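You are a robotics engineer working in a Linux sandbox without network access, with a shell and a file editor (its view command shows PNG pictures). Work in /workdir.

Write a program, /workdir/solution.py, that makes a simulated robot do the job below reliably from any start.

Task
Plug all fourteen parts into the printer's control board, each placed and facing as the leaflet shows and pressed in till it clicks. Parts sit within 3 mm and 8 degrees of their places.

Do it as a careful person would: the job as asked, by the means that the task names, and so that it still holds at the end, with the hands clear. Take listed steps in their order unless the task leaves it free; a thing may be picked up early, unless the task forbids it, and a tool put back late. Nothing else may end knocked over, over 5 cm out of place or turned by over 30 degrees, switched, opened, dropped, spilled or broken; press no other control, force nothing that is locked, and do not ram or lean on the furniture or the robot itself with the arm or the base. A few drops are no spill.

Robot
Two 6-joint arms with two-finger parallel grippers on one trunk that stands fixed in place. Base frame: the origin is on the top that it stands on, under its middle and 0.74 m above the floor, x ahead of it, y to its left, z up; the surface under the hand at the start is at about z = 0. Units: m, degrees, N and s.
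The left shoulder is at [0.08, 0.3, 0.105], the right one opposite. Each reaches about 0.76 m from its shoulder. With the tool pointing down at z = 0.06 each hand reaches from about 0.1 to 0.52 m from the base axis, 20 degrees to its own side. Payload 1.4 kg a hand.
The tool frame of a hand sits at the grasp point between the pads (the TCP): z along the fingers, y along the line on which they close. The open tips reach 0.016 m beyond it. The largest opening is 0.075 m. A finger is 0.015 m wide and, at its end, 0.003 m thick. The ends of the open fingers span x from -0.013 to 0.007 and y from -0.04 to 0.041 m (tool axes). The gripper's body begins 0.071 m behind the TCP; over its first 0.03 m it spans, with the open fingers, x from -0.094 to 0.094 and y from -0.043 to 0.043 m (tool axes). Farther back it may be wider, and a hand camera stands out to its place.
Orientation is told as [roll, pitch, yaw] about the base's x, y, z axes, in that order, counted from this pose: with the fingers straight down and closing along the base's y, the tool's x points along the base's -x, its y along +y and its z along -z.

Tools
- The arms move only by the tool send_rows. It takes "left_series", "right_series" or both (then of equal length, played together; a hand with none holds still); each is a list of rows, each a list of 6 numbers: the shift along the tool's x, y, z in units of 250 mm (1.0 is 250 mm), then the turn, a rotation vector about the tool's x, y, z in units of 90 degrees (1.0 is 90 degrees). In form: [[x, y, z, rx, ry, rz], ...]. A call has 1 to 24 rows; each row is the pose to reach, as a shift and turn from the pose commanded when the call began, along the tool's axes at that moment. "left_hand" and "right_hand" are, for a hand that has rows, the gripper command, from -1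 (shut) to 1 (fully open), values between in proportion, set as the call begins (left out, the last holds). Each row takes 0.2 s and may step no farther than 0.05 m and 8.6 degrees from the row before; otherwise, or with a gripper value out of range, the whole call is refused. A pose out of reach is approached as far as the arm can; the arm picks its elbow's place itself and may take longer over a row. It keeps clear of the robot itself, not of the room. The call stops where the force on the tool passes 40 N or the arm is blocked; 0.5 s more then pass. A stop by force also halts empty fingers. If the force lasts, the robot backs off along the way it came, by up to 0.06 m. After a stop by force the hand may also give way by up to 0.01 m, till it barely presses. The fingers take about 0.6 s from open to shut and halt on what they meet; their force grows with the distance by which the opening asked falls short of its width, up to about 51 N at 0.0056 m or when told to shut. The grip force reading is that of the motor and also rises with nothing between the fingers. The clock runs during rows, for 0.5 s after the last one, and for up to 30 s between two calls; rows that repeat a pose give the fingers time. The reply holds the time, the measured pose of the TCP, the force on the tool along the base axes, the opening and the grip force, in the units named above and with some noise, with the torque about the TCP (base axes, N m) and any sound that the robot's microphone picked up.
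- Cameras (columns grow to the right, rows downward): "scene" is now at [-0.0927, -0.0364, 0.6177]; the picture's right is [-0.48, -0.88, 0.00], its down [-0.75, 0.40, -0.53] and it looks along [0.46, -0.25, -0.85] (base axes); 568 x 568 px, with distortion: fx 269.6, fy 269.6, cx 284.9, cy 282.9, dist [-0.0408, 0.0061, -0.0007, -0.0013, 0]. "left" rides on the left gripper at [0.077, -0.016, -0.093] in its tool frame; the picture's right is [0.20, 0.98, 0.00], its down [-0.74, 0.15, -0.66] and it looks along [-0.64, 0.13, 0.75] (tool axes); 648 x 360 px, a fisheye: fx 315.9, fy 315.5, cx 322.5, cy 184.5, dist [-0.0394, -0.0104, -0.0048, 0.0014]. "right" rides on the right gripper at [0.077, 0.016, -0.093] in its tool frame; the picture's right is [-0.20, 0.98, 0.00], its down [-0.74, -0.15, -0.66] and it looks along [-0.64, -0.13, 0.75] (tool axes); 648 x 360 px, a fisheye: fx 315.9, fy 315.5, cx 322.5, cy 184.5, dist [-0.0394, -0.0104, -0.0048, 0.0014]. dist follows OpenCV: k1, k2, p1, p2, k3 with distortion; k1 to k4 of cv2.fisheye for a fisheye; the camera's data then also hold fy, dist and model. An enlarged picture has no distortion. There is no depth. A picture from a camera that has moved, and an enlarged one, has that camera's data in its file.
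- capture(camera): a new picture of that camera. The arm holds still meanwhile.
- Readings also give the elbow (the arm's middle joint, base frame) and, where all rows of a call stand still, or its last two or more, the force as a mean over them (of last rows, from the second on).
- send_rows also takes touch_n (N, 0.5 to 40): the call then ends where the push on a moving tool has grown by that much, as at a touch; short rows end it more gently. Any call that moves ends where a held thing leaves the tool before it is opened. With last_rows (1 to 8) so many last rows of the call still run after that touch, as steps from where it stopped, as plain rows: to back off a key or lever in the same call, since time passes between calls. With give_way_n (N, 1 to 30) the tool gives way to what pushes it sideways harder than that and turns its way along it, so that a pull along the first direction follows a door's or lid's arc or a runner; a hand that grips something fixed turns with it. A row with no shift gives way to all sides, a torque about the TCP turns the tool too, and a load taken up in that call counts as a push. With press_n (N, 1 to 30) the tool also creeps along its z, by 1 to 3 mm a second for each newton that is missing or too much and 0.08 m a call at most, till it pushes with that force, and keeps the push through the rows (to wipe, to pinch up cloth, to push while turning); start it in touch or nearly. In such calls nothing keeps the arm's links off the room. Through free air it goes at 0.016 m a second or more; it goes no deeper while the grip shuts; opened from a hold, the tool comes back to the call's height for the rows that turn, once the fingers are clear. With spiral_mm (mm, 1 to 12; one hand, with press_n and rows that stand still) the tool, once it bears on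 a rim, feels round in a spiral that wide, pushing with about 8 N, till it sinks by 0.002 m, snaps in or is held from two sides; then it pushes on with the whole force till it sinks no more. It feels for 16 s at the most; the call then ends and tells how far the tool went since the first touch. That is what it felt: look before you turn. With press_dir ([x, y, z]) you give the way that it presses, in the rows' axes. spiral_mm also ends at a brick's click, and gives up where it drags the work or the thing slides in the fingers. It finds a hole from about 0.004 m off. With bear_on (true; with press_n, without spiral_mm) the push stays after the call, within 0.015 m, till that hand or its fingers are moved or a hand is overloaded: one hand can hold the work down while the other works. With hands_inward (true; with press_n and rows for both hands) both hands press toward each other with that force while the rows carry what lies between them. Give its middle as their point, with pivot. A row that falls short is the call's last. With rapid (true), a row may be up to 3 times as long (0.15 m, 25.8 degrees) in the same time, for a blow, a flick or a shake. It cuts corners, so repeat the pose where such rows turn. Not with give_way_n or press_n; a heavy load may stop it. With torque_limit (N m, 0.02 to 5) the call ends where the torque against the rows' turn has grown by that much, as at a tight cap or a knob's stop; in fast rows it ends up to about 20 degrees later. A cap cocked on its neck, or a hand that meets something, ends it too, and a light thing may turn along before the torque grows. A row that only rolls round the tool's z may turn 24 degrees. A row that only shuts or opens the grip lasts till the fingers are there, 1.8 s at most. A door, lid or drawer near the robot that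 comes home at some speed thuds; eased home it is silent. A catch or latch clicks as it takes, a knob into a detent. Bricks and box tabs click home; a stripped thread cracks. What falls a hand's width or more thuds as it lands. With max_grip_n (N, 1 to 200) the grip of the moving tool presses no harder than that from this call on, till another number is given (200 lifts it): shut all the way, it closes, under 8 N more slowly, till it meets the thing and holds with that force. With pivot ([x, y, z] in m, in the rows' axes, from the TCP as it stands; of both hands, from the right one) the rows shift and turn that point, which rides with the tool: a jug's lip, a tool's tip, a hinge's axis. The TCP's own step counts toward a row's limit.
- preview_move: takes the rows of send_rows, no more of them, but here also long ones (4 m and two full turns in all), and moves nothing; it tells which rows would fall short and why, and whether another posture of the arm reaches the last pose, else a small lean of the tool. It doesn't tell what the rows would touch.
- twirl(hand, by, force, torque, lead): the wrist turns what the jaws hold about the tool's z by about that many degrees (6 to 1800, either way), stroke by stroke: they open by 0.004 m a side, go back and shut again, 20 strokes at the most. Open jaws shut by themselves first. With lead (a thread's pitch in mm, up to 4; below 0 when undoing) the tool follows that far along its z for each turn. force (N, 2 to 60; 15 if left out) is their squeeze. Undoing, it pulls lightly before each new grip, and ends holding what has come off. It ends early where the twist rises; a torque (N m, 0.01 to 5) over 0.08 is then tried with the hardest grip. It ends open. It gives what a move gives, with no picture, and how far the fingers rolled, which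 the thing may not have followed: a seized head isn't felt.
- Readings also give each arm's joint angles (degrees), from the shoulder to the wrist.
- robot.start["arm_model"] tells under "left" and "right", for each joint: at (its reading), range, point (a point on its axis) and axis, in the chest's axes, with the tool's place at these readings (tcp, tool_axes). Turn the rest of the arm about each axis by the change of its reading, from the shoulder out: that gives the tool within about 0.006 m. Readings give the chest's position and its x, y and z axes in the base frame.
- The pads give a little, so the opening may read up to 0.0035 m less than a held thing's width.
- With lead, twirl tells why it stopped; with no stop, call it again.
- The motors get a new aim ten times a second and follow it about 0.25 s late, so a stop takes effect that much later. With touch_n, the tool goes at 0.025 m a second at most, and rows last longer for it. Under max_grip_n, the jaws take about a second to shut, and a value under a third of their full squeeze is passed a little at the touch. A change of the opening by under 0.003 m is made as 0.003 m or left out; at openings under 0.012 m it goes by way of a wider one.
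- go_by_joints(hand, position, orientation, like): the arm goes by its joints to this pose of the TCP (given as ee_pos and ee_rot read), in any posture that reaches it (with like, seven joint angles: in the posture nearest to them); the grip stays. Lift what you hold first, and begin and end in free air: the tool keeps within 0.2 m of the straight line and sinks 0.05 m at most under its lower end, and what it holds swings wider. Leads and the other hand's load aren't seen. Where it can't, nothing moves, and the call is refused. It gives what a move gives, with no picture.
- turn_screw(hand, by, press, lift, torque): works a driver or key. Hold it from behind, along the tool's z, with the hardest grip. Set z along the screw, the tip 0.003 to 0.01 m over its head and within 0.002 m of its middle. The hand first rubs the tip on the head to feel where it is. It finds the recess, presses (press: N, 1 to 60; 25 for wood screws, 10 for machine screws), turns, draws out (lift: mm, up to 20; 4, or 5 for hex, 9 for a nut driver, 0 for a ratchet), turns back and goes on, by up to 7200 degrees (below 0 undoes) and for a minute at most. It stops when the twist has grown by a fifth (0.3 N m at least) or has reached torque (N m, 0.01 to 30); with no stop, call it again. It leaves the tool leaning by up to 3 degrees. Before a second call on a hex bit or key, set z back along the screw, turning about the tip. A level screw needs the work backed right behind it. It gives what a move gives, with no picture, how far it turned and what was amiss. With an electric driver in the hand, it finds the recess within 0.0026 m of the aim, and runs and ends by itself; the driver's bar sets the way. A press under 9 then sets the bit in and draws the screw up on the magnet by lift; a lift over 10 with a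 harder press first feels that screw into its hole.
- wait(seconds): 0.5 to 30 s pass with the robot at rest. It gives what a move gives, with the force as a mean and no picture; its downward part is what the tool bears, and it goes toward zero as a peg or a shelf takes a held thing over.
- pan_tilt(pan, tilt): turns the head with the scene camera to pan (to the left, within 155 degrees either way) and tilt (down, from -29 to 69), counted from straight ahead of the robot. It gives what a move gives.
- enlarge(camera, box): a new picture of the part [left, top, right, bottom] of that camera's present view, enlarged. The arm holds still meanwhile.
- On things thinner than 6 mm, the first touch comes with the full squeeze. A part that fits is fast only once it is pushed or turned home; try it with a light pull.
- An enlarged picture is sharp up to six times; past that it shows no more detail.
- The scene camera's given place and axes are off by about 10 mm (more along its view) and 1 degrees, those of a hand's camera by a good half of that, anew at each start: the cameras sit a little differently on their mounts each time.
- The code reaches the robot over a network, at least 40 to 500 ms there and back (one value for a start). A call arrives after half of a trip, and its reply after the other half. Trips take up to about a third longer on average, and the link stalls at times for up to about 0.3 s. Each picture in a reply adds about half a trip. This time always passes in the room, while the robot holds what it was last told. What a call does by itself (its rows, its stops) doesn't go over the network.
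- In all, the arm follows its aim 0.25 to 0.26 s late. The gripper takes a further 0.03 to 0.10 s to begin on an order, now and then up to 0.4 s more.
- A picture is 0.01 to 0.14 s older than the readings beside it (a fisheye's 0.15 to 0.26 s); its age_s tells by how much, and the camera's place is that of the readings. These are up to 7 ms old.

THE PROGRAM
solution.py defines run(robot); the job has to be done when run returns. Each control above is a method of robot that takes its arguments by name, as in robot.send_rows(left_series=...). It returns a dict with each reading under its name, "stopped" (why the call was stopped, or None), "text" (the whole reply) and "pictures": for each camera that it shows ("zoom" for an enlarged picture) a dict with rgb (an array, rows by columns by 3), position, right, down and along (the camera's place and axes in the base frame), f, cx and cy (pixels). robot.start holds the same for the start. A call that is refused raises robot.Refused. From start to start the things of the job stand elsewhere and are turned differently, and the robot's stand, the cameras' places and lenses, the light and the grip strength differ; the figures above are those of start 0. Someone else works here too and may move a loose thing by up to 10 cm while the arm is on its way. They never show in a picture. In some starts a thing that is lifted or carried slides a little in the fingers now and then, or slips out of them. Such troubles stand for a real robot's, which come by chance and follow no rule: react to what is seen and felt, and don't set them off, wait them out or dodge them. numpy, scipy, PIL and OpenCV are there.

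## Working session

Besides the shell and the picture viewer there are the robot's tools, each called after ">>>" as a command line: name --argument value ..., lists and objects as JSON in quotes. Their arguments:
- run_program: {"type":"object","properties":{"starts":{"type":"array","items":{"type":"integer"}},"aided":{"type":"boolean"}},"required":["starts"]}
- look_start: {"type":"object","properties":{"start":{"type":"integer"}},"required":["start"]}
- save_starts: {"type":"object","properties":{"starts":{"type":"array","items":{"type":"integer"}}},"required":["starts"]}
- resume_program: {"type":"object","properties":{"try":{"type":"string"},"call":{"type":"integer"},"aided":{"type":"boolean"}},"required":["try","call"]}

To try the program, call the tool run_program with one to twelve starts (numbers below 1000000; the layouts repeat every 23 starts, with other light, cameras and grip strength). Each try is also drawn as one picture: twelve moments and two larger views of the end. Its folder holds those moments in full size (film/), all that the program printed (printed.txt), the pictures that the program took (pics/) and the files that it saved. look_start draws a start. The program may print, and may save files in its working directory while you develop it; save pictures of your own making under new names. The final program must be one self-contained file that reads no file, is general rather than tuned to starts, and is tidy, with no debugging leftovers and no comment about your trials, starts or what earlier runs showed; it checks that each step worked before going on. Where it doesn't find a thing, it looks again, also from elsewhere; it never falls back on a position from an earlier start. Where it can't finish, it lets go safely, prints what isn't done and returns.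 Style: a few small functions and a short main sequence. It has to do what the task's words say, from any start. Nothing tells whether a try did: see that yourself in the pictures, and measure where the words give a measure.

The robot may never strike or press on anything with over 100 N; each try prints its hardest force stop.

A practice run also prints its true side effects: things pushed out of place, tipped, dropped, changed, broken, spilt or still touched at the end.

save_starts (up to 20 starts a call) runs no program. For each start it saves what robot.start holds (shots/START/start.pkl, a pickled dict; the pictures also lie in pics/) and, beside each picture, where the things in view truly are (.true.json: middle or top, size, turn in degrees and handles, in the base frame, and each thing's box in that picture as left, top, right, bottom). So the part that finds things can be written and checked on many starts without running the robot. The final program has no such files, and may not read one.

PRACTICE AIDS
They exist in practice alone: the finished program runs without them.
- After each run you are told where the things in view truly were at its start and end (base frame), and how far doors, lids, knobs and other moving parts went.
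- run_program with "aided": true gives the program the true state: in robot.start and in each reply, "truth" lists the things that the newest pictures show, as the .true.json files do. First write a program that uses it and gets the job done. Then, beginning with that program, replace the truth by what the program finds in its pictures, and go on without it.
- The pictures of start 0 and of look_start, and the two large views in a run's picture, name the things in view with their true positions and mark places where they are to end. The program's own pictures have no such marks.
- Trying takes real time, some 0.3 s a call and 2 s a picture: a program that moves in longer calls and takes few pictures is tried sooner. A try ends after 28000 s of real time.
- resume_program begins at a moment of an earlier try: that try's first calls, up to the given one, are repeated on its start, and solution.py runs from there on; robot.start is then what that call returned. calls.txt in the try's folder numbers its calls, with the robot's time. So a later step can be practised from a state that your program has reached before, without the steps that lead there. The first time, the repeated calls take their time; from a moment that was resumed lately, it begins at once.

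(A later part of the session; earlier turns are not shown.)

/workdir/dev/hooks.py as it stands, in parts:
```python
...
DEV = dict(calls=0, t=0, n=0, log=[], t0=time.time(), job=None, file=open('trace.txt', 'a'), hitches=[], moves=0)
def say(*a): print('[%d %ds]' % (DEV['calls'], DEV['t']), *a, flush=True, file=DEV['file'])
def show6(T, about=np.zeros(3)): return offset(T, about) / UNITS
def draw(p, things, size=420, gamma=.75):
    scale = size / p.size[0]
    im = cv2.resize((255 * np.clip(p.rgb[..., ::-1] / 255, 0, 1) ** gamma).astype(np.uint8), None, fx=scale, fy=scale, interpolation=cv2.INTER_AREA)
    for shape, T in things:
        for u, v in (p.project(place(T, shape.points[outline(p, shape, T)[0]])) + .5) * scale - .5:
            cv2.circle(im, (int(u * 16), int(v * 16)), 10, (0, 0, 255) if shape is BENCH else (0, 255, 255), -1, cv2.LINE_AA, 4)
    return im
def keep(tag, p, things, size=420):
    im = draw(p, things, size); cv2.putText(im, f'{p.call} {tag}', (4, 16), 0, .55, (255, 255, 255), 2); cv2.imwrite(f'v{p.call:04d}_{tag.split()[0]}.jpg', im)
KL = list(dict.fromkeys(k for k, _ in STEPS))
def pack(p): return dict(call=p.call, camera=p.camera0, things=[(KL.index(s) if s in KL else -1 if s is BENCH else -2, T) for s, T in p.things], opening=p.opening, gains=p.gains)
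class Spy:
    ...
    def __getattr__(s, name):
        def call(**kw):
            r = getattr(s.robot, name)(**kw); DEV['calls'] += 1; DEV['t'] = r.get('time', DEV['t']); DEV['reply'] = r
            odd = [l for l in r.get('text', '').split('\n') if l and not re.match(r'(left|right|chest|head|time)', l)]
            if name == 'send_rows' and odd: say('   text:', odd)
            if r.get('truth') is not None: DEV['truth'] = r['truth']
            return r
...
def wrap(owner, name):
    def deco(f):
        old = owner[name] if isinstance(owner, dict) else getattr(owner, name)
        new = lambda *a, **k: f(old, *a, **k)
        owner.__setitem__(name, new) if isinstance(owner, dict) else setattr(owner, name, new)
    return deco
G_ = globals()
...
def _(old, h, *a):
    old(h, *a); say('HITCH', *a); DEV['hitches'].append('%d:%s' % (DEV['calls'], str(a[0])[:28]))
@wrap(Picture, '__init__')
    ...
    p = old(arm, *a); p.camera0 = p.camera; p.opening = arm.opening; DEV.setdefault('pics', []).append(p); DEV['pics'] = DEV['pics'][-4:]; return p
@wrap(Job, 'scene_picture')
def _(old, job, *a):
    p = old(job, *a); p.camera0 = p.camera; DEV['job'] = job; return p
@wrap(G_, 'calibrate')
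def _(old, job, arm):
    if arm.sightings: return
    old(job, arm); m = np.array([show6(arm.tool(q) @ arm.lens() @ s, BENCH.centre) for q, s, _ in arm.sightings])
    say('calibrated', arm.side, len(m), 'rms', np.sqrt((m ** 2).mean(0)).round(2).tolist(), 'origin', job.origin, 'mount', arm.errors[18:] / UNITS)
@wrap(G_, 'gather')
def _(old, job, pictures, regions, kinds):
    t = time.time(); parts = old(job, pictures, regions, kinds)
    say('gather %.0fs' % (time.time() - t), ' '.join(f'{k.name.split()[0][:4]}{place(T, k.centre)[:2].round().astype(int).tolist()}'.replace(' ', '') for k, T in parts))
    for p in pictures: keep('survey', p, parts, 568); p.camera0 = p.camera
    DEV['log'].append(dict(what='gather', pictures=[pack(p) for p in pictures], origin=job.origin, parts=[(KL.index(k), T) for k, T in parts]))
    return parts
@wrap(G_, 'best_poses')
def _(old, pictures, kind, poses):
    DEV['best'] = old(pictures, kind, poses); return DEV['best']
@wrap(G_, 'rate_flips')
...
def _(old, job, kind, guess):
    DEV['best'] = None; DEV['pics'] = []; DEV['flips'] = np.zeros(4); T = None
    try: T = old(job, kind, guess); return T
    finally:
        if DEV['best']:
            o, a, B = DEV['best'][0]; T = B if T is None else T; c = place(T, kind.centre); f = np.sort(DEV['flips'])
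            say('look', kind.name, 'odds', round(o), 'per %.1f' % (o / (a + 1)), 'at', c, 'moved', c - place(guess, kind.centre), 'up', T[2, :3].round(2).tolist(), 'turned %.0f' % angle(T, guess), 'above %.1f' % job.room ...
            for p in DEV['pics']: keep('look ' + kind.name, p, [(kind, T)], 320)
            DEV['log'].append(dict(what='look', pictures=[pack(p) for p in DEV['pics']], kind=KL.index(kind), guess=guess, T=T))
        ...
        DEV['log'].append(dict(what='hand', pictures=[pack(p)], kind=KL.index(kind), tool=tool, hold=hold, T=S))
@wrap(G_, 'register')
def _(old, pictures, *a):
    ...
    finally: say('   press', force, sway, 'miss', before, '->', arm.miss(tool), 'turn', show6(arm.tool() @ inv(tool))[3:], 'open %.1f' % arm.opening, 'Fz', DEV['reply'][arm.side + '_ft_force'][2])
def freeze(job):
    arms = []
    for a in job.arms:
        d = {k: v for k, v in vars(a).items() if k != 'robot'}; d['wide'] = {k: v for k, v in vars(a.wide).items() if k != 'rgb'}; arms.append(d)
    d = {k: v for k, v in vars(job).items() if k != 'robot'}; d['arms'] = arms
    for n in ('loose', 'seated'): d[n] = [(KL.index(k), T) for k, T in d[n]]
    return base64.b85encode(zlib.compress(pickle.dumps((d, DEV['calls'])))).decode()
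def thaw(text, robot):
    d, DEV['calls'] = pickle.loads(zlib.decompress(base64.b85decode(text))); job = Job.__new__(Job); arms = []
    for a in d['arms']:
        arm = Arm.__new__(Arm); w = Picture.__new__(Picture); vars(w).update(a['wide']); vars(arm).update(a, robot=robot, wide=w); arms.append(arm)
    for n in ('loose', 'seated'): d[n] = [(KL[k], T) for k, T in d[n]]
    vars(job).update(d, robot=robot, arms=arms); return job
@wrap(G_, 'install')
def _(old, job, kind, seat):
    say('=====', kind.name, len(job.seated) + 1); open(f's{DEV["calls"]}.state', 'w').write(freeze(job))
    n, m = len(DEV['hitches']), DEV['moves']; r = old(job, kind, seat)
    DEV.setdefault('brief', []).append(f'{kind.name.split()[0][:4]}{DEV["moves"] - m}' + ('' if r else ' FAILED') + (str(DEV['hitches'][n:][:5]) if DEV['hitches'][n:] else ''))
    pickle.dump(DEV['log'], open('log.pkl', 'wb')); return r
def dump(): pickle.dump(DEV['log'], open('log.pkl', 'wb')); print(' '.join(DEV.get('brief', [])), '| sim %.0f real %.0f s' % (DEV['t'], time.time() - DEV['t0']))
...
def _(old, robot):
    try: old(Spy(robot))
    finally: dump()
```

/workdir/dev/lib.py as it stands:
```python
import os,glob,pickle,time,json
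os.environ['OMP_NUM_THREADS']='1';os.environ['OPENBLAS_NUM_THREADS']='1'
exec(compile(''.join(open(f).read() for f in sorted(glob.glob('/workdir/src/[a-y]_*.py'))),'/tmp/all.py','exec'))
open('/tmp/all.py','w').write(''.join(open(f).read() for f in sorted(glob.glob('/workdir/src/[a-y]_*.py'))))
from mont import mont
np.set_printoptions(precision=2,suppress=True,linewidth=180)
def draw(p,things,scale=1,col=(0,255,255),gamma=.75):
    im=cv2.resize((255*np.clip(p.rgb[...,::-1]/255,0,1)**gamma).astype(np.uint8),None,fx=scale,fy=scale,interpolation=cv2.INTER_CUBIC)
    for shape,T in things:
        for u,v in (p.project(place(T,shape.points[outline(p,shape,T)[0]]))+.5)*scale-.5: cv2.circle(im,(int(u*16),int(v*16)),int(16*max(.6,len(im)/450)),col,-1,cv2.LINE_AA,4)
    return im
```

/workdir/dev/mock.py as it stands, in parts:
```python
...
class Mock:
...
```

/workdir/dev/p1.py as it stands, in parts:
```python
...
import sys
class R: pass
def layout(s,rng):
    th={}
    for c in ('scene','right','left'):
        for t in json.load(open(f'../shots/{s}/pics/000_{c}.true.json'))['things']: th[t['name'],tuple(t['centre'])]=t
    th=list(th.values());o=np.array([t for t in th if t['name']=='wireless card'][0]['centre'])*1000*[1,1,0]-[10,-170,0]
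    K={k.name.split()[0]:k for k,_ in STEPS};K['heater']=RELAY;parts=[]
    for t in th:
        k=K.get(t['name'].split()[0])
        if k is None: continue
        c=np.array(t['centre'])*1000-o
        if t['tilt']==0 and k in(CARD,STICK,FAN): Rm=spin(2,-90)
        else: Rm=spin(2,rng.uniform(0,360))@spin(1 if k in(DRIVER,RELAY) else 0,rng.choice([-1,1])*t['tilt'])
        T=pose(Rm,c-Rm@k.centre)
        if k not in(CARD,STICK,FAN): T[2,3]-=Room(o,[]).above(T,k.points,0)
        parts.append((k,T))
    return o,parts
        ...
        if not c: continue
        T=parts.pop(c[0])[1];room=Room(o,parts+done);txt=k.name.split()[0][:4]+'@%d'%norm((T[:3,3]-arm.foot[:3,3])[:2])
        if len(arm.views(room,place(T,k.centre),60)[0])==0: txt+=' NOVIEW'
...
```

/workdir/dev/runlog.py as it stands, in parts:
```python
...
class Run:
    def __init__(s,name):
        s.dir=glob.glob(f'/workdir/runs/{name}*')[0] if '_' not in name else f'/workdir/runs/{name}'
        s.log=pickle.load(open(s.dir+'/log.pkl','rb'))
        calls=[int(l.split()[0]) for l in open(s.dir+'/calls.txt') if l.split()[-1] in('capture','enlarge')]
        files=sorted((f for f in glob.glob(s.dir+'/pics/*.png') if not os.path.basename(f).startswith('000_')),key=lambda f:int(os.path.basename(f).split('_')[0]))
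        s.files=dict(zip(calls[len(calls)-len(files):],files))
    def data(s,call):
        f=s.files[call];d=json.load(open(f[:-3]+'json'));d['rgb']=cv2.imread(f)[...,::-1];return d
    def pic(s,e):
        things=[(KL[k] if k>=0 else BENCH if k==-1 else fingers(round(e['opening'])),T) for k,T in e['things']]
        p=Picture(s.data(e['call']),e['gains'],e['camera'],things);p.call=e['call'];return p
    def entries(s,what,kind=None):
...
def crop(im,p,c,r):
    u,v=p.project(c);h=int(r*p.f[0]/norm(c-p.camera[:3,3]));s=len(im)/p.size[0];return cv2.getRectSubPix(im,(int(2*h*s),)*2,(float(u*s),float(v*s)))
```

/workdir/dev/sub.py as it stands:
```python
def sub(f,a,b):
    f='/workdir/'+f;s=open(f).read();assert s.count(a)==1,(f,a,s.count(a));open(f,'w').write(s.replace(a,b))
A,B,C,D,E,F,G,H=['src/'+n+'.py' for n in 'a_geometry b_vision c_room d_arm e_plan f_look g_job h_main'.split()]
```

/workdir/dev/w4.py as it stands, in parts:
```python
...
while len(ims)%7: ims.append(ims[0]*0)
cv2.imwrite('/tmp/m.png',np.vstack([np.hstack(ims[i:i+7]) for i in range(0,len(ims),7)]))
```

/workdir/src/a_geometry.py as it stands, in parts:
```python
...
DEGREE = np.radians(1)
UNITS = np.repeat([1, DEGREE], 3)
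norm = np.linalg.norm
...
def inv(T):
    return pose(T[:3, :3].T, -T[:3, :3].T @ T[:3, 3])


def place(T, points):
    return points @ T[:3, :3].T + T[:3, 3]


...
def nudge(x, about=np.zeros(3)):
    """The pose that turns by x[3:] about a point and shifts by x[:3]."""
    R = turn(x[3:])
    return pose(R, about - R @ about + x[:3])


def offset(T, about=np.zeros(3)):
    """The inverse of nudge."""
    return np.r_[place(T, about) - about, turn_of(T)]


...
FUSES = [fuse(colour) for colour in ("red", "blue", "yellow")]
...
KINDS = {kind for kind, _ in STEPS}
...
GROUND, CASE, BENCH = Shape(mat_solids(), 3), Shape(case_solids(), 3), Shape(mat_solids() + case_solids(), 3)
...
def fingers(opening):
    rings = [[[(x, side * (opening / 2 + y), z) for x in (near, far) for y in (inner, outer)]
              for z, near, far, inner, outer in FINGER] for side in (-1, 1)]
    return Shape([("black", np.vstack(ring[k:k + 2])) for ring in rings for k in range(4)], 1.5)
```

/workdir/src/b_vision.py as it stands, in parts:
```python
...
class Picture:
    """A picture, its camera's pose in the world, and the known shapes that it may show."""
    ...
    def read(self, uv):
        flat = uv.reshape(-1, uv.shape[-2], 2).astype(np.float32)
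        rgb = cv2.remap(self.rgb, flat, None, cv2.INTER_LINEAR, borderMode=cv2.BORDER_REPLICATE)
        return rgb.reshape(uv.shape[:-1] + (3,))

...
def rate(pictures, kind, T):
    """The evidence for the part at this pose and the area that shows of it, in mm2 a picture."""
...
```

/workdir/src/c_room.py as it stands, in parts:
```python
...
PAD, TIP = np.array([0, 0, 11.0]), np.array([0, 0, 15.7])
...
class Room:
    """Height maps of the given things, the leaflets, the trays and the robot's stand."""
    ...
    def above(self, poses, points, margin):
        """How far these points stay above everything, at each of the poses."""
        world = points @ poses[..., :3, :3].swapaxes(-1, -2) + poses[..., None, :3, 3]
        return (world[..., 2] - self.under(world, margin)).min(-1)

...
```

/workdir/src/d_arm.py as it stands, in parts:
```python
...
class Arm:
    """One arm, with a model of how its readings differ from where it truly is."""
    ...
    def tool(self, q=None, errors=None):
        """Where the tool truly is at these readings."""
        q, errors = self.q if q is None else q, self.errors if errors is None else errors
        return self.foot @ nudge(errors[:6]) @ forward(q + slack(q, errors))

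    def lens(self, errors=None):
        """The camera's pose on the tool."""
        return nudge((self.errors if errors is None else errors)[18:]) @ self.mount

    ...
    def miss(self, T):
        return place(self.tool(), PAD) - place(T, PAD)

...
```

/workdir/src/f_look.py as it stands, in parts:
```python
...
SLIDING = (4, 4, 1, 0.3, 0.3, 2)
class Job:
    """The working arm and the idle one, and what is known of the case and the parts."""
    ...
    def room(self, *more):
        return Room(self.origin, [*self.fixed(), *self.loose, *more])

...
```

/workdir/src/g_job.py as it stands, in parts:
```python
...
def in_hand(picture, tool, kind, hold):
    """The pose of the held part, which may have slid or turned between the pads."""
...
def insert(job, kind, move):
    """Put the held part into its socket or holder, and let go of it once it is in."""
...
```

```bash
cd /workdir && python3 - <<'EOF'
import sys; sys.path.insert(0,'/workdir/dev')
from sub import *
def between(f,a,b,new):
    f='/workdir/'+f;s=open(f).read();i=s.index(a);j=s.index(b,i) if b else len(s);open(f,'w').write(s[:i]+new+s[j:])
K='dev/hooks.py'
sub(K,"(0, 0, 255) if shape is BENCH else","(0, 0, 255) if shape not in KINDS else")
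sub(K,"KL.index(s) if s in KL else -1 if s is BENCH else -2","KL.index(s) if s in KL else {BENCH: -1, GROUND: -3, CASE: -4}.get(s, -2)")
sub(K,"(left|right|chest|head|time)","(left|right|chest|head|time|stops so far)")
sub(K,"@wrap(Job, 'scene_picture')","@wrap(Job, 'head_picture')")
between(K,"@wrap(G_, 'calibrate')","@wrap(G_, 'gather')","""@wrap(G_, 'calibrate')
def _(old, job):
    arm = job.arm; old(job); m = np.array([show6(arm.tool(q) @ arm.lens() @ s, BENCH.centre) for q, s, _ in arm.sightings])
    say('calibrated', arm.side, len(m), 'rms', np.sqrt((m ** 2).mean(0)).round(2).tolist(), 'origin', job.origin, 'mount', arm.errors[18:] / UNITS)
@wrap(G_, 'touch_down')
def _(old, job):
    arm = job.arm; e = arm.errors; old(job); m = np.array([show6(arm.tool(q) @ arm.lens() @ s, BENCH.centre) for q, s, _ in arm.sightings])
    say('touched', [np.array([place(arm.tool(q, x), TIP)[2] - z for x in (e, arm.errors)]) for q, z in arm.touches], 'rms', np.sqrt((m ** 2).mean(0)).round(2).tolist(), 'mount', arm.errors[18:] / UNITS)
@wrap(G_, 'fit')
def _(old, pictures, shape, *a):
    r = old(pictures, shape, *a); DEV['fits'] = DEV.get('fits', [])[-8:] + [(shape, *r)]; return r
@wrap(G_, 'find_case')
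def _(old, job, wide, tiles):
    old(job, wide, tiles); say('case', show6(job.case)[[0, 1, 5]], 'head', show6(DEV['fits'][-3][1]), 'matches', [round(f[3], 2) for f in DEV['fits'][-3:]])
""".replace("round(f[3], 2)","round(float(f[3]), 2)"))
sub(K,"keep('survey', p, parts, 568)","keep('survey', p, [(CASE, job.case)] + parts, 568)")
sub(K,"'above %.1f' % job.room().above(T, kind.points, -1)","'rested', c - place(B, kind.centre)")
between(K,"@wrap(G_, 'register')","def freeze","""@wrap(G_, 'aim')
def _(old, job, kind, move, seat):
    was = job.case if move.plugs else np.eye(4); DEV['fits'] = []
    try: return old(job, kind, move, seat)
    finally:
        fits = [f for f in DEV['fits'] if f[0] in (CASE, GROUND)]
        if fits:
            shape, seen, _, match = max(fits, key=lambda f: f[3]); p = DEV['pics'][-1]; DEV['log'][-1].update(goal=was @ seat, was=was, seen=seen)
            say('   board', show6(seen @ inv(was), (was @ seat)[:3, 3]), *['%.2f' % f[3] for f in fits], 'case', show6(job.case)[[0, 1, 5]])
            keep('hand ' + kind.name, p, [(kind, DEV['held']), (shape, seen)], 640)
@wrap(G_, 'wiggle')
def _(old, arm, tool, point, sway):
    before = arm.miss(tool)
    try: old(arm, tool, point, sway)
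    finally: say('   wiggle', sway, before, '->', arm.miss(tool), 'turn', show6(arm.tool() @ inv(tool))[3:])
@wrap(Arm, 'send')
def _(old, arm, *a):
    try: old(arm, *a)
    finally:
        if DEV.get('press') is not None: DEV['zs'].append(arm.miss(DEV['press'])); DEV['Fs'].append(DEV['reply'][arm.side + '_ft_force'][2])
@wrap(G_, 'press')
def _(old, arm, tool, point, depth):
    DEV.update(press=tool, zs=[arm.miss(tool)], Fs=[]); c = arm.clicks; r = None
    try: r = old(arm, tool, point, depth); return r
    finally:
        DEV['press'] = None; z = np.array(DEV['zs'])
        say('   press', 'TOP' if point is TIP else 'held', 'z', z[:, 2], 'xy', z[0, :2], z[-2, :2], 'F %.0f' % max(DEV['Fs'], default=0), 'open %.1f' % arm.opening, 'clicks', arm.clicks - c, r)
        DEV.setdefault('marks', []).append(('T' if point is TIP else '') + ('+' if arm.clicks > c else '-'))
""")
between(K,"def freeze","@wrap(G_, 'install')","""def freeze(job):
    d = {k: v for k, v in vars(job).items() if k != 'robot'}
    for n in ('arm', 'idle'):
        a = d[n]; d[n] = {k: v for k, v in vars(a).items() if k != 'robot'}; d[n]['wide'] = {k: v for k, v in vars(a.wide).items() if k != 'rgb'}
    for n in ('loose', 'seated'): d[n] = [(KL.index(k), T) for k, T in d[n]]
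    return base64.b85encode(zlib.compress(pickle.dumps((d, DEV['calls'])))).decode()
def thaw(text, robot):
    d, DEV['calls'] = pickle.loads(zlib.decompress(base64.b85decode(text))); job = Job.__new__(Job)
    for n in ('arm', 'idle'):
        a = d[n]; arm = Arm.__new__(Arm); w = Picture.__new__(Picture); vars(w).update(a['wide']); vars(arm).update(a, robot=robot, wide=w); d[n] = arm
    for n in ('loose', 'seated'): d[n] = [(KL[k], T) for k, T in d[n]]
    vars(job).update(d, robot=robot); return job
""")
sub(K,"n, m = len(DEV['hitches']), DEV['moves']; r","DEV['marks'] = []; n, m = len(DEV['hitches']), DEV['moves']; r")
sub(K,"""{DEV["moves"] - m}' + (""","""{DEV["moves"] - m}' + ''.join(DEV['marks']) + (""")
sub(K,"str(DEV['hitches'][n:][:5])","'(' + ';'.join(DEV['hitches'][n:][:4]) + ')'")
sub(K,"str(a[0])[:28]","str(a[0]).replace('the ', '')[:18]")
sub(K,"    try: old(Spy(robot))","    try: old(Spy(robot))")
s=open('/workdir/'+K).read()+"""
@wrap(G_, 'work_on')
def _(old, job, kind, seat):
    if DEV['t'] > 7000: return False
    return old(job, kind, seat)
"""
open('/workdir/'+K,'w').write(s)
sub('dev/runlog.py',"BENCH if k==-1 else fingers(round(e['opening']))","{-1:BENCH,-3:GROUND,-4:CASE}.get(k) or fingers(round(e['opening']))")
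sub('dev/runlog.py',"p=Picture(s.data(e['call']),e['gains'],e['camera'],things);","p=Picture(s.data(e['call']),e['gains']);p.camera,p.things=e['camera'],things;")
s=open('/workdir/dev/p1.py').read().replace("Room(o,[])","Room(o,FIX)").replace("Room(o,parts+done)","Room(o,FIX+parts+done)").replace("class R: pass","class R: pass\nFIX=[(BENCH,np.eye(4))]")
open('/workdir/dev/p1.py','w').write(s)
s=open('/workdir/dev/mock.py').read()
s=s[:s.index("    g=runpy")]+"""    g=runpy.run_path(f);G=g['run'].__globals__;slide0,fit0=G['slide'],G['fit']
    G['slide']=lambda p,s,T,st:T if p.fisheye else slide0(p,s,T,st)
    def fit(p,s,T,*a):
        if s in G['KINDS']: return fit0(p,s,T,*a)
        r=(T,np.diag([1e3]*3+[1e7]*3),.5)
        if 'DEV' in G: G['DEV']['fits']=G['DEV'].get('fits',[])+[(s,*r)]
        return r
    G['fit']=fit
    m=Mock(int(sys.argv[1]));g['run'](m);print('mock time',m.t,'calls',m.calls,'pics',m.pics)
"""
open('/workdir/dev/mock.py','w').write(s)
EOF
cd dev && (V=-v python3 p1.py 0 2 4 > /tmp/p1a.txt 2>&1 &  python3 p1.py 1 3 5 6 7 8 9 > /tmp/p1b.txt 2>&1; wait); cat /tmp/p1a.txt /tmp/p1b.txt
```

```text
0 39 step@419 Uy35/45t10 Px0/0z12|step@331 Uy45/40t5 Px0/0z12|step@247 Ly12/25t0 Uy40/45t5 Px0/0z12|step@190 Ly0/0t0 Uy40/45t5 Px0/0z12|step@382 Ly10/10t0 Uy40/45t5 Px0/0z12|heat@329 Ly5/5t0 Uy40/45t5 Px0/0z12|red@329 Ux35/45t10 Px0/0z12|blue@285 Lx0/0t0 Ux40/45t5 Px0/0z12|yell@335 Lx0/0t0 Ux40/45t5 Py0/0z12|boar@369 Px0/0z-2|term@190 Lx5/5t0 Ux40/40t10 Py0/0z12|term@225 Lx5/5t0 Ux40/40t10 Py0/0z12|wire@302 Py0/0z12|firm@267 Px0/0z15
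2 14 step@367 Uy35/45t10 Px0/0z12|step@449 Ly0/0t0 Uy40/45t5 Px0/0z12|step@376 Uy35/45t10 Px0/0z12|step@442 Uy45/40t5 Px0/0z12|step@312 Lz5/5t0 Uy40/45t5 Px0/0z12|heat@419 Ly0/0t0 Uy40/45t5 Px0/0z13|red@468 Lz0/0t0 Ux40/45t5 Py0/0z12|blue@404 Lz0/0t0 Ux40/45t5 Py0/0z12|yell@283 Lz5/0t5 Ux40/45t5 Px0/0z12|boar@362 Px0/0z-2|term@156 Ux35/45t10 Py0/0z12|term@219 Lx5/5t0 Ux40/45t5 Py0/0z12|wire@308 Py0/0z12|firm@264 Px0/0z15
4 13 step@467 Ly5/5t0 Uy45/40t5 Px0/0z12|step@369 Ly5/0t5 Uy45/40t5 Px0/0z12|step@397 Ly0/0t0 Uy45/40t5 Px0/0z12|step@431 Uy35/45t10 Px0/0z12|step@315 Uy27/25t0 Px0/0z12|heat@411 Uy40/40t10 Px0/0z13|red@339 Lx0/0t0 Ux40/45t5 Py0/0z12|blue@337 Lx0/0t0 Ux40/45t5 Py0/0z12|yell@361 Ux35/45t10 Px0/0z12|boar@362 Px0/0z-2|term@255 Lz0/0t0 Ux45/40t5 Px0/0z12|term@301 Ux35/45t10 Px0/0z12|wire@308 Py0/0z12|firm@264 Px0/0z15
1 38 
3 22 
5 18 
6 15 
7 15 
8 14 
9 13 
```

```bash
cd /workdir/dev && (python3 p1.py 10 11 12 13 14 15 16 17 18 19 > /tmp/p1a.txt 2>&1 &) ; cat > w6.py <<'EOF'
from runlog import *
import sys
for name in sys.argv[1:]:
    r=Run(name);out=[]
    for e in r.log:
        if e['what']!='hand' or 'goal' not in e: continue
        p=r.pic(e['pictures'][0]);kind=KL[e['kind']];goal=e['goal'];plug=abs(goal[1,3])<110
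        p.things=[t for t in p.things if t[0] is not BENCH]+[(GROUND,np.eye(4)),(CASE,np.eye(4))]
        try: T=in_hand(p,e['tool'],kind,e['hold'])
        except Hitch: print('HITCH',p.call);T=e['T']
        d=offset(inv(e['tool'])@T@e['hold'],PAD)/UNITS;dd=norm(T[:3,3]-e['T'][:3,3])
        p.things.append((kind,T));shape=CASE if plug else GROUND;t0=time.time()
        fits=[fit([p],shape,np.eye(4),(*w,3,2,1,.6),SLIDING if plug else (1,.3)) for w in ((),(7,5))]
        S=max(fits,key=lambda f:f[2])[0];n=offset(S,goal[:3,3])/UNITS;o=offset(e['E'],goal[:3,3])/UNITS
        rel=inv(S)@T;old=inv(e['E'])@e['T']
        out.append('%d%s %.2f/%.2f e%.1f d%s'%(p.call,kind.name[:2]+'' if plug else 'H',fits[0][2],fits[1][2],dd,','.join('%.1f'%v for v in (n-o)[[0,1,2,5]])))
    print(name,' | '.join(out))
EOF
python3 w6.py 016_start5 016_start2; cat /tmp/p1a.txt
```

```text
016_start5 129st 0.55/0.55 e0.0 d-0.1,-0.0,0.0,0.0 | 219st 0.55/0.55 e0.0 d-0.3,-0.0,0.1,0.1 | 283st 0.54/0.54 e0.0 d0.1,-0.0,-0.0,0.0 | 312st 0.54/0.54 e0.0 d-0.0,-0.0,0.1,0.0 | 371st 0.52/0.52 e0.0 d0.0,-0.0,0.0,-0.0 | 433he 0.54/0.54 e0.0 d0.0,-0.1,-0.1,0.0 | 478H 0.35/0.35 e0.0 d-0.2,-0.1,0.0,0.0 | 499re 0.43/0.43 e0.0 d-0.1,-0.1,-0.1,0.1 | 557H 0.40/0.40 e0.0 d0.2,0.1,-0.1,0.0 | 580bl 0.53/0.53 e0.0 d-0.0,0.0,0.0,0.0 | 638H 0.37/0.37 e0.0 d-0.1,0.0,0.1,0.0 | 681H 0.37/0.37 e0.0 d-0.5,-0.0,0.2,0.1 | 702ye 0.47/0.47 e0.0 d0.1,-0.0,-0.1,0.0 | 733bo 0.56/0.56 e0.0 d0.1,-0.0,-0.2,0.1 | 796te 0.60/0.60 e0.0 d0.1,0.1,-0.3,-0.1 | 812te 0.58/0.58 e0.0 d0.1,0.1,-0.3,-0.1 | 826te 0.58/0.58 e0.0 d0.1,0.1,-0.2,-0.1 | 859te 0.60/0.60 e5.4 d0.1,0.1,-0.2,-0.1 | 874te 0.56/0.56 e0.0 d0.0,0.0,0.0,-0.1 | 890te 0.58/0.58 e0.0 d0.1,0.1,-0.2,-0.2 | 921te 0.49/0.49 e0.0 d-0.0,-0.0,-0.0,0.0 | 985te 0.47/0.47 e0.0 d0.0,-0.0,0.0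,0.0 | 1036wi 0.55/0.55 e0.0 d0.3,-0.7,-1.4,0.1 | 1064fi 0.47/0.47 e0.0 d0.1,-0.0,-0.1,0.0 | 1080fi 0.05/0.05 e3.1 d6.4,0.6,-0.1,0.8 | 1096fi 0.03/0.04 e0.0 d-4.7,2.1,-0.9,-1.3 | 1126fi 0.05/0.09 e5.3 d7.4,-2.0,-0.1,0.6 | 1139fi 0.04/0.09 e5.2 d10.9,-3.5,-0.9,3.0
016_start2 65st 0.52/0.52 e0.0 d0.1,-0.0,-0.1,0.0 | 108st 0.52/0.52 e0.0 d-0.1,-0.0,0.1,0.1 | 168st 0.51/0.51 e0.0 d-0.0,-0.0,0.1,0.0 | 230st 0.51/0.51 e0.0 d-0.0,-0.0,-0.0,0.0 | 243st 0.50/0.50 e0.0 d-0.1,-0.0,0.1,-0.0 | 258st 0.02/0.04 e0.0 d2.6,-0.2,0.2,-1.0 | 330st 0.47/0.47 e0.0 d-0.0,0.0,0.1,0.0 | 438st 0.51/0.51 e0.0 d0.0,-0.0,0.1,0.0 | 484he 0.44/0.44 e3.4 d0.0,0.1,-0.0,0.0 | 532H 0.58/0.58 e2.0 d0.2,-0.5,-1.1,-0.0 | 552H 0.60/0.60 e2.7 d-0.2,-0.1,0.1,0.0 | 562H 0.60/0.60 e4.4 d0.3,-0.2,-0.1,-0.0 | 582H 0.58/0.58 e4.6 d-0.6,0.7,0.0,0.1 | 601H 0.58/0.59 e2.3 d-0.0,0.2,-0.0,0.0 | 621H 0.59/0.59 e2.6 d0.6,-0.3,-0.2,-0.1 | 641H 0.57/0.57 e4.5 d0.2,0.0,0.0,0.0 | 661H 0.57/0.57 e1.5 d-0.0,-0.0,0.0,0.0 | 681H 0.58/0.58 e4.6 d0.1,0.3,0.1,0.0 | 701H 0.58/0.58 e1.3 d0.6,-0.5,-0.1,-0.1 | 721H 0.58/0.58 e1.6 d0.4,-0.3,-0.2,-0.0 | 741H 0.58/0.58 e4.6 d-0.1,0.2,0.1,0.0 | 761H 0.58/0.58 e1.7 d0.2,0.2,-0.2,-0.0 | 781H 0.58/0.59 e2.7 d0.4,0.0,-0.0,-0.0 | 845H 0.57/0.57 e0.0 d0.2,0.1,-0.1,-0.0 | 856H 0.60/0.60 e0.0 d0.5,0.1,0.2,-0.0 | 864H 0.58/0.58 e0.0 d0.5,0.1,0.2,-0.1 | 894H 0.56/0.56 e0.0 d-0.2,-0.3,-0.0,0.1 | 903H 0.57/0.57 e0.0 d-0.1,-0.4,-0.1,0.0 | 913H 0.57/0.57 e0.0 d-0.2,-0.3,0.1,0.0 | 943H 0.57/0.57 e2.0 d0.3,0.2,-0.2,-0.1 | 952H 0.58/0.58 e2.1 d0.3,0.2,-0.1,-0.1 | 960H 0.59/0.59 e2.0 d0.6,0.1,0.1,-0.1 | 988H 0.58/0.58 e1.4 d0.5,0.2,0.1,-0.1 | 1009H 0.58/0.58 e0.0 d0.8,0.2,0.2,-0.1 | 1018H 0.59/0.59 e3.2 d0.5,0.3,-0.5,-0.1 | 1038H 0.57/0.57 e4.0 d0.4,0.2,-0.2,-0.1 | 1049H 0.61/0.61 e0.0 d0.6,0.3,-0.3,-0.1 | 1057H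 0.58/0.59 e1.9 d0.7,0.2,0.1,-0.1 | 1088H 0.57/0.57 e2.1 d0.3,0.2,-0.0,-0.1 | 1097H 0.58/0.58 e2.1 d0.8,0.2,0.1,-0.1 | 1107H 0.57/0.57 e2.0 d0.7,0.2,0.1,-0.1 | 1135H 0.57/0.57 e1.5 d0.7,0.2,0.2,-0.1 | 1155H 0.58/0.58 e0.0 d0.2,0.2,-0.1,-0.1 | 1166H 0.58/0.58 e2.0 d0.3,0.5,0.2,-0.0 | 1185H 0.57/0.57 e2.0 d0.8,0.2,0.2,-0.1 | 1193H 0.57/0.57 e0.0 d0.5,0.3,-0.3,-0.1 | 1202H 0.59/0.59 e2.0 d0.3,0.3,-0.2,-0.1 | 1270H 0.57/0.57 e1.8 d0.4,0.2,0.1,-0.0 | 1304H 0.57/0.57 e2.9 d0.5,0.3,0.3,-0.0 | 1326H 0.56/0.56 e2.5 d0.6,0.2,0.3,-0.1 | 1348H 0.57/0.57 e3.1 d0.6,0.1,-0.0,-0.1 | 1370H 0.57/0.57 e2.1 d0.6,0.3,0.2,-0.1 | 1392H 0.58/0.58 e2.1 d0.2,0.5,0.2,-0.0 | 1426H 0.57/0.57 e2.7 d0.8,0.2,0.1,-0.1 | 1448H 0.58/0.58 e2.6 d-0.2,0.9,0.3,0.1 | 1483H 0.57/0.57 e2.1 d0.2,0.7,0.2,0.0 | 1582te 0.58/0.58 e0.0 d0.1,0.1,-0.2,-0.0 | 1642te 0.43/0.43 e0.0 d0.0,-0.1,-0.1,0.1 | 1670wi 0.47/0.47 e0.0 d0.1,-0.2,-0.4,0.2 | 1698fi 0.43/0.43 e0.0 d0.4,-0.2,-0.5,0.2 | 1730H 0.37/0.37 e4.8 d0.6,-0.2,0.3,-0.1 | 1750H 0.37/0.37 e4.8 d0.3,0.4,0.1,-0.0 | 1770H 0.37/0.37 e0.0 d-0.7,-0.0,0.4,0.1 | 1791re 0.51/0.51 e0.0 d-0.0,0.0,-0.0,0.0 | 1819re 0.03/0.03 e0.0 d2.8,1.3,-0.1,-0.2 | 1834re 0.03/0.05 e0.0 d2.7,-1.4,0.5,-2.6 | 1865H 0.36/0.36 e1.6 d-0.1,-0.0,-0.1,0.0 | 1885H 0.35/0.35 e0.0 d-0.2,-0.1,-0.1,0.0 | 1905bl 0.03/0.05 e0.0 d9.0,-2.3,0.5,-2.1 | 2051H 0.33/0.33 e1.8 d0.6,0.1,0.7,-0.1 | 2084H 0.34/0.34 e0.0 d-0.2,-0.1,-0.1,0.0 | 2106ye 0.02/0.06 e0.0 d7.5,1.5,-0.1,-0.4 | 2121ye 0.02/0.07 e0.0 d9.6,1.0,-0.1,-1.6 | 2134ye 0.02/0.06 e0.0 d9.7,1.4,0.0,-1.7 | 2162ye 0.04/0.04 e0.0 d1.0,-2.9,0.8,0.4 | 2176ye 0.03/0.03 e0.0 d1.2,-0.7,0.1,-0.8 | 2188ye 0.03/0.03 e0.0 d1.6,-2.8,0.7,-0.5 | 2219ye 0.02/0.06 e3.6 d8.2,1.8,0.0,-0.6
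```

```bash
cd /workdir/dev && cat /tmp/p1a.txt; cat > w7.py <<'EOF'
from runlog import *
ims=[]
for name,calls in (('016_start5',(859,1126)),('016_start2',(484,532,562,943,1730,2219))):
    r=Run(name)
    for e in r.log:
        if e['what']!='hand' or e['pictures'][0]['call'] not in calls: continue
        p=r.pic(e['pictures'][0]);kind=KL[e['kind']];T=in_hand(p,e['tool'],kind,e['hold'])
        for S,col in ((e['T'],(0,0,255)),(T,(0,255,255))):
            im=draw(p,[(kind,S)],1,col,.55);im=cv2.resize(crop(im,p,place(e['tool']@inv(e['hold']),kind.centre),22),(300,300))
            cv2.putText(im,'%d %s'%(p.call,(offset(inv(e['tool'])@S@e['hold'],PAD)/UNITS).round().astype(int)),(3,14),0,.45,(255,255,255),1);ims.append(im)
cv2.imwrite('/tmp/m.png',np.vstack([np.hstack(ims[k:k+4]) for k in range(0,16,4)]))
EOF
python3 w7.py
```

```text
(no output)
```

View /tmp/m.png

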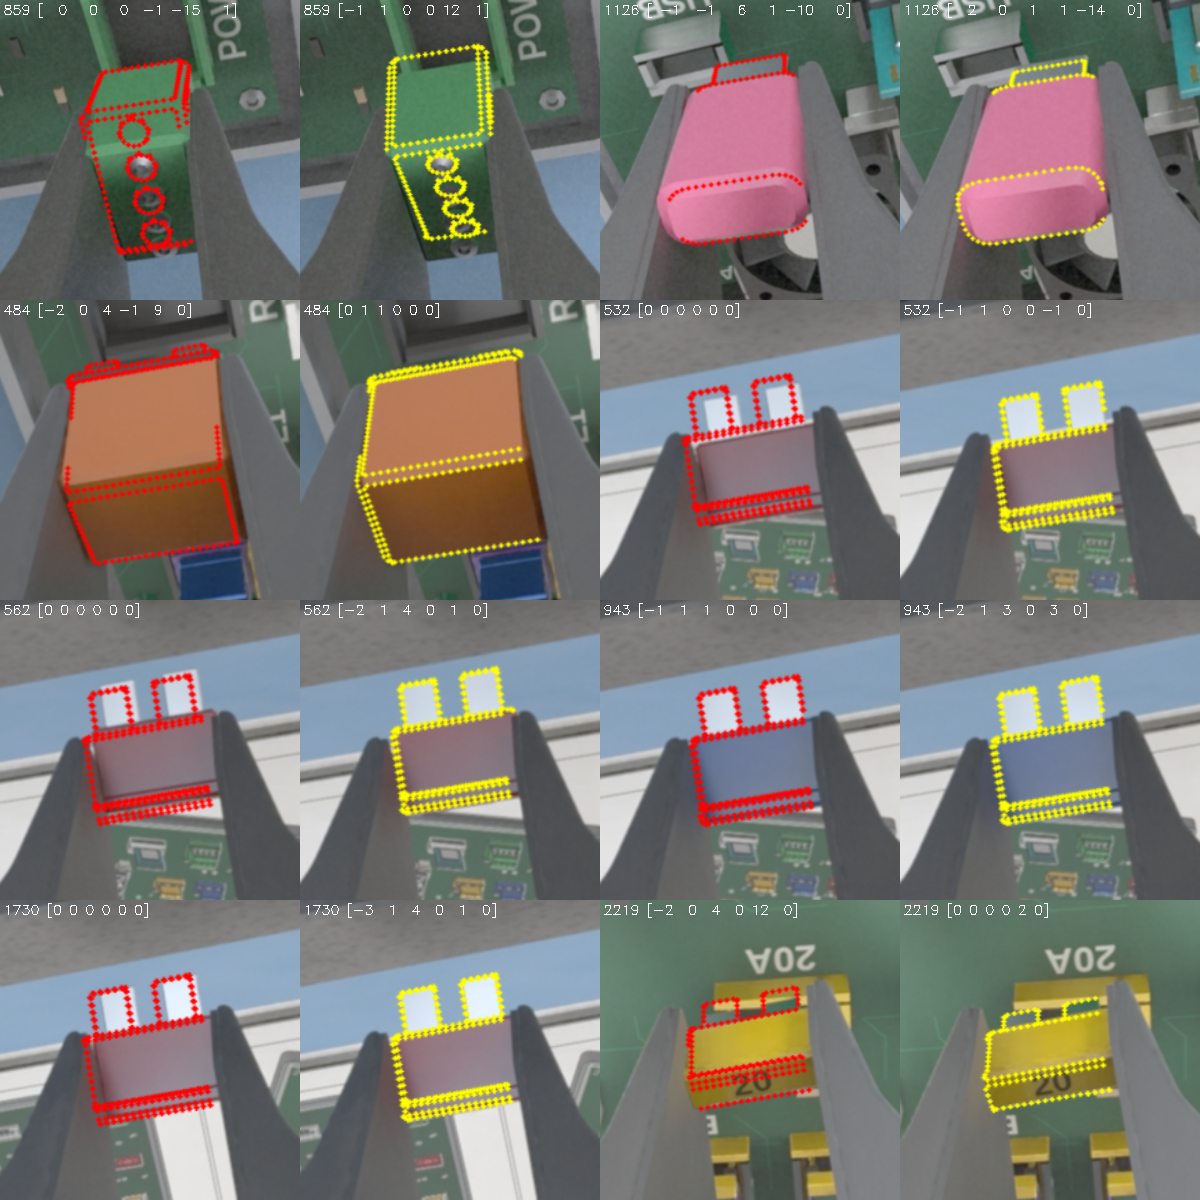

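```bash
cd /workdir/dev && cat /tmp/p1a.txt; cat > w8.py <<'EOF'
from runlog import *
import sys
res=[]
for name in ('016_start5','016_start2','016_start4'):
    r=Run(name)
    for e in r.log:
        if e['what']!='hand': continue
        p=r.pic(e['pictures'][0]);kind=KL[e['kind']];tool,hold=e['tool'],e['hold']
        if name!='016_start5' and kind in FUSES and p.call%3: continue
        closing=abs(hold[:3,1]);row=[]
        for deep,tilt in product((0,5),(0,-12,12)):
            T,_,m=fit([p],kind,tool@nudge(np.array([0,0,deep,0,tilt*DEGREE,0]),PAD)@inv(hold),(3,2,1,.6,.4),np.r_[1.5-.7*closing,2+2*closing])
            o,a=rate([p],kind,T);row.append([*offset(inv(tool)@T@hold,PAD)/UNITS,o,a,m])
        res.append((name,p.call,kind.name,np.array(row)))
pickle.dump(res,open('/tmp/hand.pkl','wb'))
for name,c,k,R in res:
    s=R[:,6]/R[0,7];j=(s+2*R[:,8]).argmax()
    if j and (norm(R[j,:3]-R[0,:3])>1.2 or abs(R[j,4]-R[0,4])>4): print(name[-1],c,k[:4],'nom',R[0,[0,1,2,4]].round(1),'%.2f %.2f'%(s[0],R[0,8]),'best',j,R[j,[0,1,2,4]].round(1),'%.2f %.2f'%(s[j],R[j,8]))
for k in sorted({r[2] for r in res}):
    X=np.array([r[3][0] for r in res if r[2]==k]);print(k,len(X),'mean',X[:,[0,1,2,4,8]].mean(0),'sd',X[:,[0,1,2,4,8]].std(0))
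EOF
python3 w8.py
```

```text
5 580 blue nom [ 2.8  0.1  1.7 -0.5] 1.85 0.34 best 4 [-0.4 -0.   4.7 -9.5] 1.76 0.41
5 733 boar nom [ 0.4  0.  -1.1 -6.6] 0.17 0.19 best 3 [0.8 0.1 4.  0.1] 0.60 0.38
5 859 term nom [ 0.6  0.5  1.  -1.2] 1.09 0.15 best 2 [-0.5  0.6 -0.2 12.4] 1.13 0.25
5 890 term nom [ 0.5  0.6  0.7 -1.4] 1.11 0.12 best 1 [ -0.1   0.2   0.4 -14.7] 1.21 0.18
5 1064 firm nom [-1.4  0.2 -2.1  3.2] 2.07 0.24 best 2 [-0.9 -0.2 -1.2 13.4] 1.97 0.29
5 1080 firm nom [-1.   0.1 -2.2  5.7] 2.05 0.20 best 2 [-0.5 -0.1 -1.5 14. ] 1.99 0.33
5 1096 firm nom [ 0.3 -0.1  0.1  0.5] 1.79 0.08 best 2 [-1.  -0.  -1.7 15.1] 2.07 0.33
5 1126 firm nom [ 1.1  0.   1.  -2. ] 1.63 0.25 best 1 [  2.2  -0.3   1.1 -13.6] 2.19 0.57
5 1139 firm nom [ 1.   0.2  0.9 -0.5] 1.54 0.18 best 1 [  2.1  -0.2   1.1 -13.5] 2.15 0.48
2 484 heat nom [-0.4  0.7  1.2  0.3] 2.60 0.56 best 3 [-1.3  0.3  2.6  0.9] 2.66 0.55
2 552 red  nom [ 0.4  1.1  1.7 -1.8] 0.35 0.26 best 3 [-1.5  0.8  4.4  1.2] 0.43 0.35
2 582 red  nom [ 0.3  1.3  1.6 -0.6] -0.12 0.20 best 3 [-1.5  0.9  4.5  1.3] -0.02 0.29
2 681 red  nom [-0.7  1.1  0.8 -0.7] -0.48 0.20 best 3 [-2.7  0.8  3.9  1.3] -0.43 0.29
2 741 red  nom [-0.9  1.3  1.  -1.7] -0.02 0.22 best 3 [-2.7  0.8  3.8  0.8] 0.04 0.32
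2 894 blue nom [-1.1  1.4  0.2 -0.8] 1.30 0.35 best 3 [-3.4  1.1  4.3 -0.5] 1.54 0.59
2 903 blue nom [-1.1  1.4  0.3 -0.4] 1.39 0.37 best 3 [-3.4  1.   4.2 -0. ] 1.61 0.60
2 960 blue nom [-0.9  0.9  0.7  0.6] 1.10 0.56 best 3 [-2.5  0.6  2.8  3.1] 1.16 0.61
2 1038 blue nom [-0.1  1.   1.4 -2.6] 1.80 0.67 best 3 [-1.8  0.7  3.6  0.7] 1.90 0.65
2 1107 blue nom [-1.   1.   0.7  0.3] 1.18 0.57 best 3 [-2.6  0.6  2.8  2.9] 1.26 0.63
2 1185 blue nom [-0.9  1.   0.9 -0.5] 1.35 0.62 best 3 [-2.4  0.6  2.9  2. ] 1.44 0.66
2 1770 red  nom [-0.   1.   1.3 -1.6] 0.10 0.21 best 3 [-2.1  0.6  4.4  1.3] 0.21 0.32
2 1791 red  nom [0.6 0.6 0.5 0.5] 2.22 0.27 best 3 [-1.7  0.   3.8  5.3] 2.35 0.39
2 2106 yell nom [-1.2  0.1 -0.8  2.4] 1.86 0.29 best 1 [-1.1 -0.  -0.9 -7.9] 1.72 0.36
4 269 step nom [ 1.5 -0.8  0.5 -1.3] 1.21 0.38 best 3 [-0.3 -1.   3.1  0.3] 1.24 0.38
4 405 step nom [-0.  -0.6 -0.4  1.2] 1.10 0.46 best 3 [-1.5 -1.   2.1  2.6] 1.20 0.42
4 1479 wire nom [ 1.  -0.8  0.1 -0.2] -0.31 0.28 best 3 [-0.2 -1.   3.8  2.4] -0.28 0.28
4 1543 wire nom [ 1.4 -0.7  0.3  0.1] -0.24 0.27 best 3 [ 0.2 -1.   4.1  1.7] -0.18 0.26
4 1602 wire nom [ 0.7 -0.6 -0.   0.8] -0.45 0.29 best 1 [ 1.3 -0.6  0.2 -9.3] -0.38 0.27
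4 1621 wire nom [ 0.9 -0.7 -0.   0.3] -0.05 0.34 best 3 [-0.7 -1.1  3.7  0.4] 0.01 0.31
4 1665 wire nom [ 0.1 -0.6 -0.5  1.6] -0.47 0.27 best 2 [-0.  -0.6 -0.4 12.1] -0.49 0.28
4 1683 firm nom [ 2.4 -0.6  2.2 -2.4] 2.29 0.34 best 4 [ 0.5 -1.1  3.7 -5.1] 2.39 0.39
4 2084 wire nom [-0.7 -0.6 -0.8  1.2] -0.58 0.28 best 2 [-1.3 -0.7 -0.9 10.7] -0.64 0.33
4 2102 wire nom [-0.2 -0.7 -0.6  1.5] -0.43 0.25 best 2 [-0.5 -0.8 -0.9 12.5] -0.41 0.26
4 2120 wire nom [ 0.9 -0.8 -0.   0.2] -0.20 0.32 best 3 [-0.4 -1.1  3.6  2.8] -0.16 0.30
4 2156 wire nom [ 1.  -1.   0.3 -1.3] -0.21 0.23 best 3 [ 0.5 -1.1  4.4  0.6] -0.03 0.27
4 2174 wire nom [ 1.1 -0.9  0.  -0.2] -0.35 0.27 best 3 [-0.2 -1.1  3.8  2. ] -0.30 0.26
4 2191 wire nom [ 0.4 -0.9 -0.3  0.5] -0.38 0.31 best 1 [ 1.3 -0.8  0.  -8.8] -0.31 0.28
4 2208 wire nom [ 0.7 -0.7 -0.1  0.6] -0.37 0.31 best 3 [-0.6 -1.1  3.7  1.4] -0.27 0.27
4 2269 wire nom [-1.9 -0.2 -1.2  0.1] 0.56 0.19 best 4 [ -2.1  -0.2   3.6 -12.7] 0.65 0.25
4 2280 wire nom [-2.  -0.3 -1.3  0.1] 0.50 0.19 best 4 [ -2.3  -0.1   3.6 -12.9] 0.60 0.25
4 2343 wire nom [ 1.  -0.8  0.3 -0.7] 0.17 0.28 best 3 [-0.4 -1.2  3.8  0.8] 0.23 0.28
blue fuse 11 mean [-0.71  0.96  0.68 -0.76  0.49] sd [1.25 0.38 0.52 1.12 0.1 ]
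board fan 1 mean [ 0.38  0.01 -1.06 -6.64  0.19] sd [0. 0. 0. 0. 0.]
firmware stick 7 mean [ 0.15  0.04 -0.06  0.45  0.24] sd [1.32 0.3  1.51 2.76 0.09]
heater relay 6 mean [-0.16 -0.33  0.24  0.11  0.54] sd [0.37 0.53 0.81 0.42 0.02]
red fuse 9 mean [-0.51  0.91  0.73 -0.71  0.28] sd [0.81 0.4  0.72 0.88 0.11]
stepper driver 31 mean [ 0.15 -0.05 -0.24  0.97  0.45] sd [1.04 0.7  0.64 0.74 0.05]
terminal block 13 mean [-0.1   0.28 -0.44  0.63  0.37] sd [0.72 0.61 0.74 1.1  0.12]
wireless card 23 mean [ 0.02 -0.5  -0.   -0.81  0.29] sd [1.02 0.46 0.98 3.4  0.06]
yellow fuse 9 mean [-1.44  0.33 -0.09 -0.21  0.41] sd [0.96 0.53 0.56 1.67 0.13]
```

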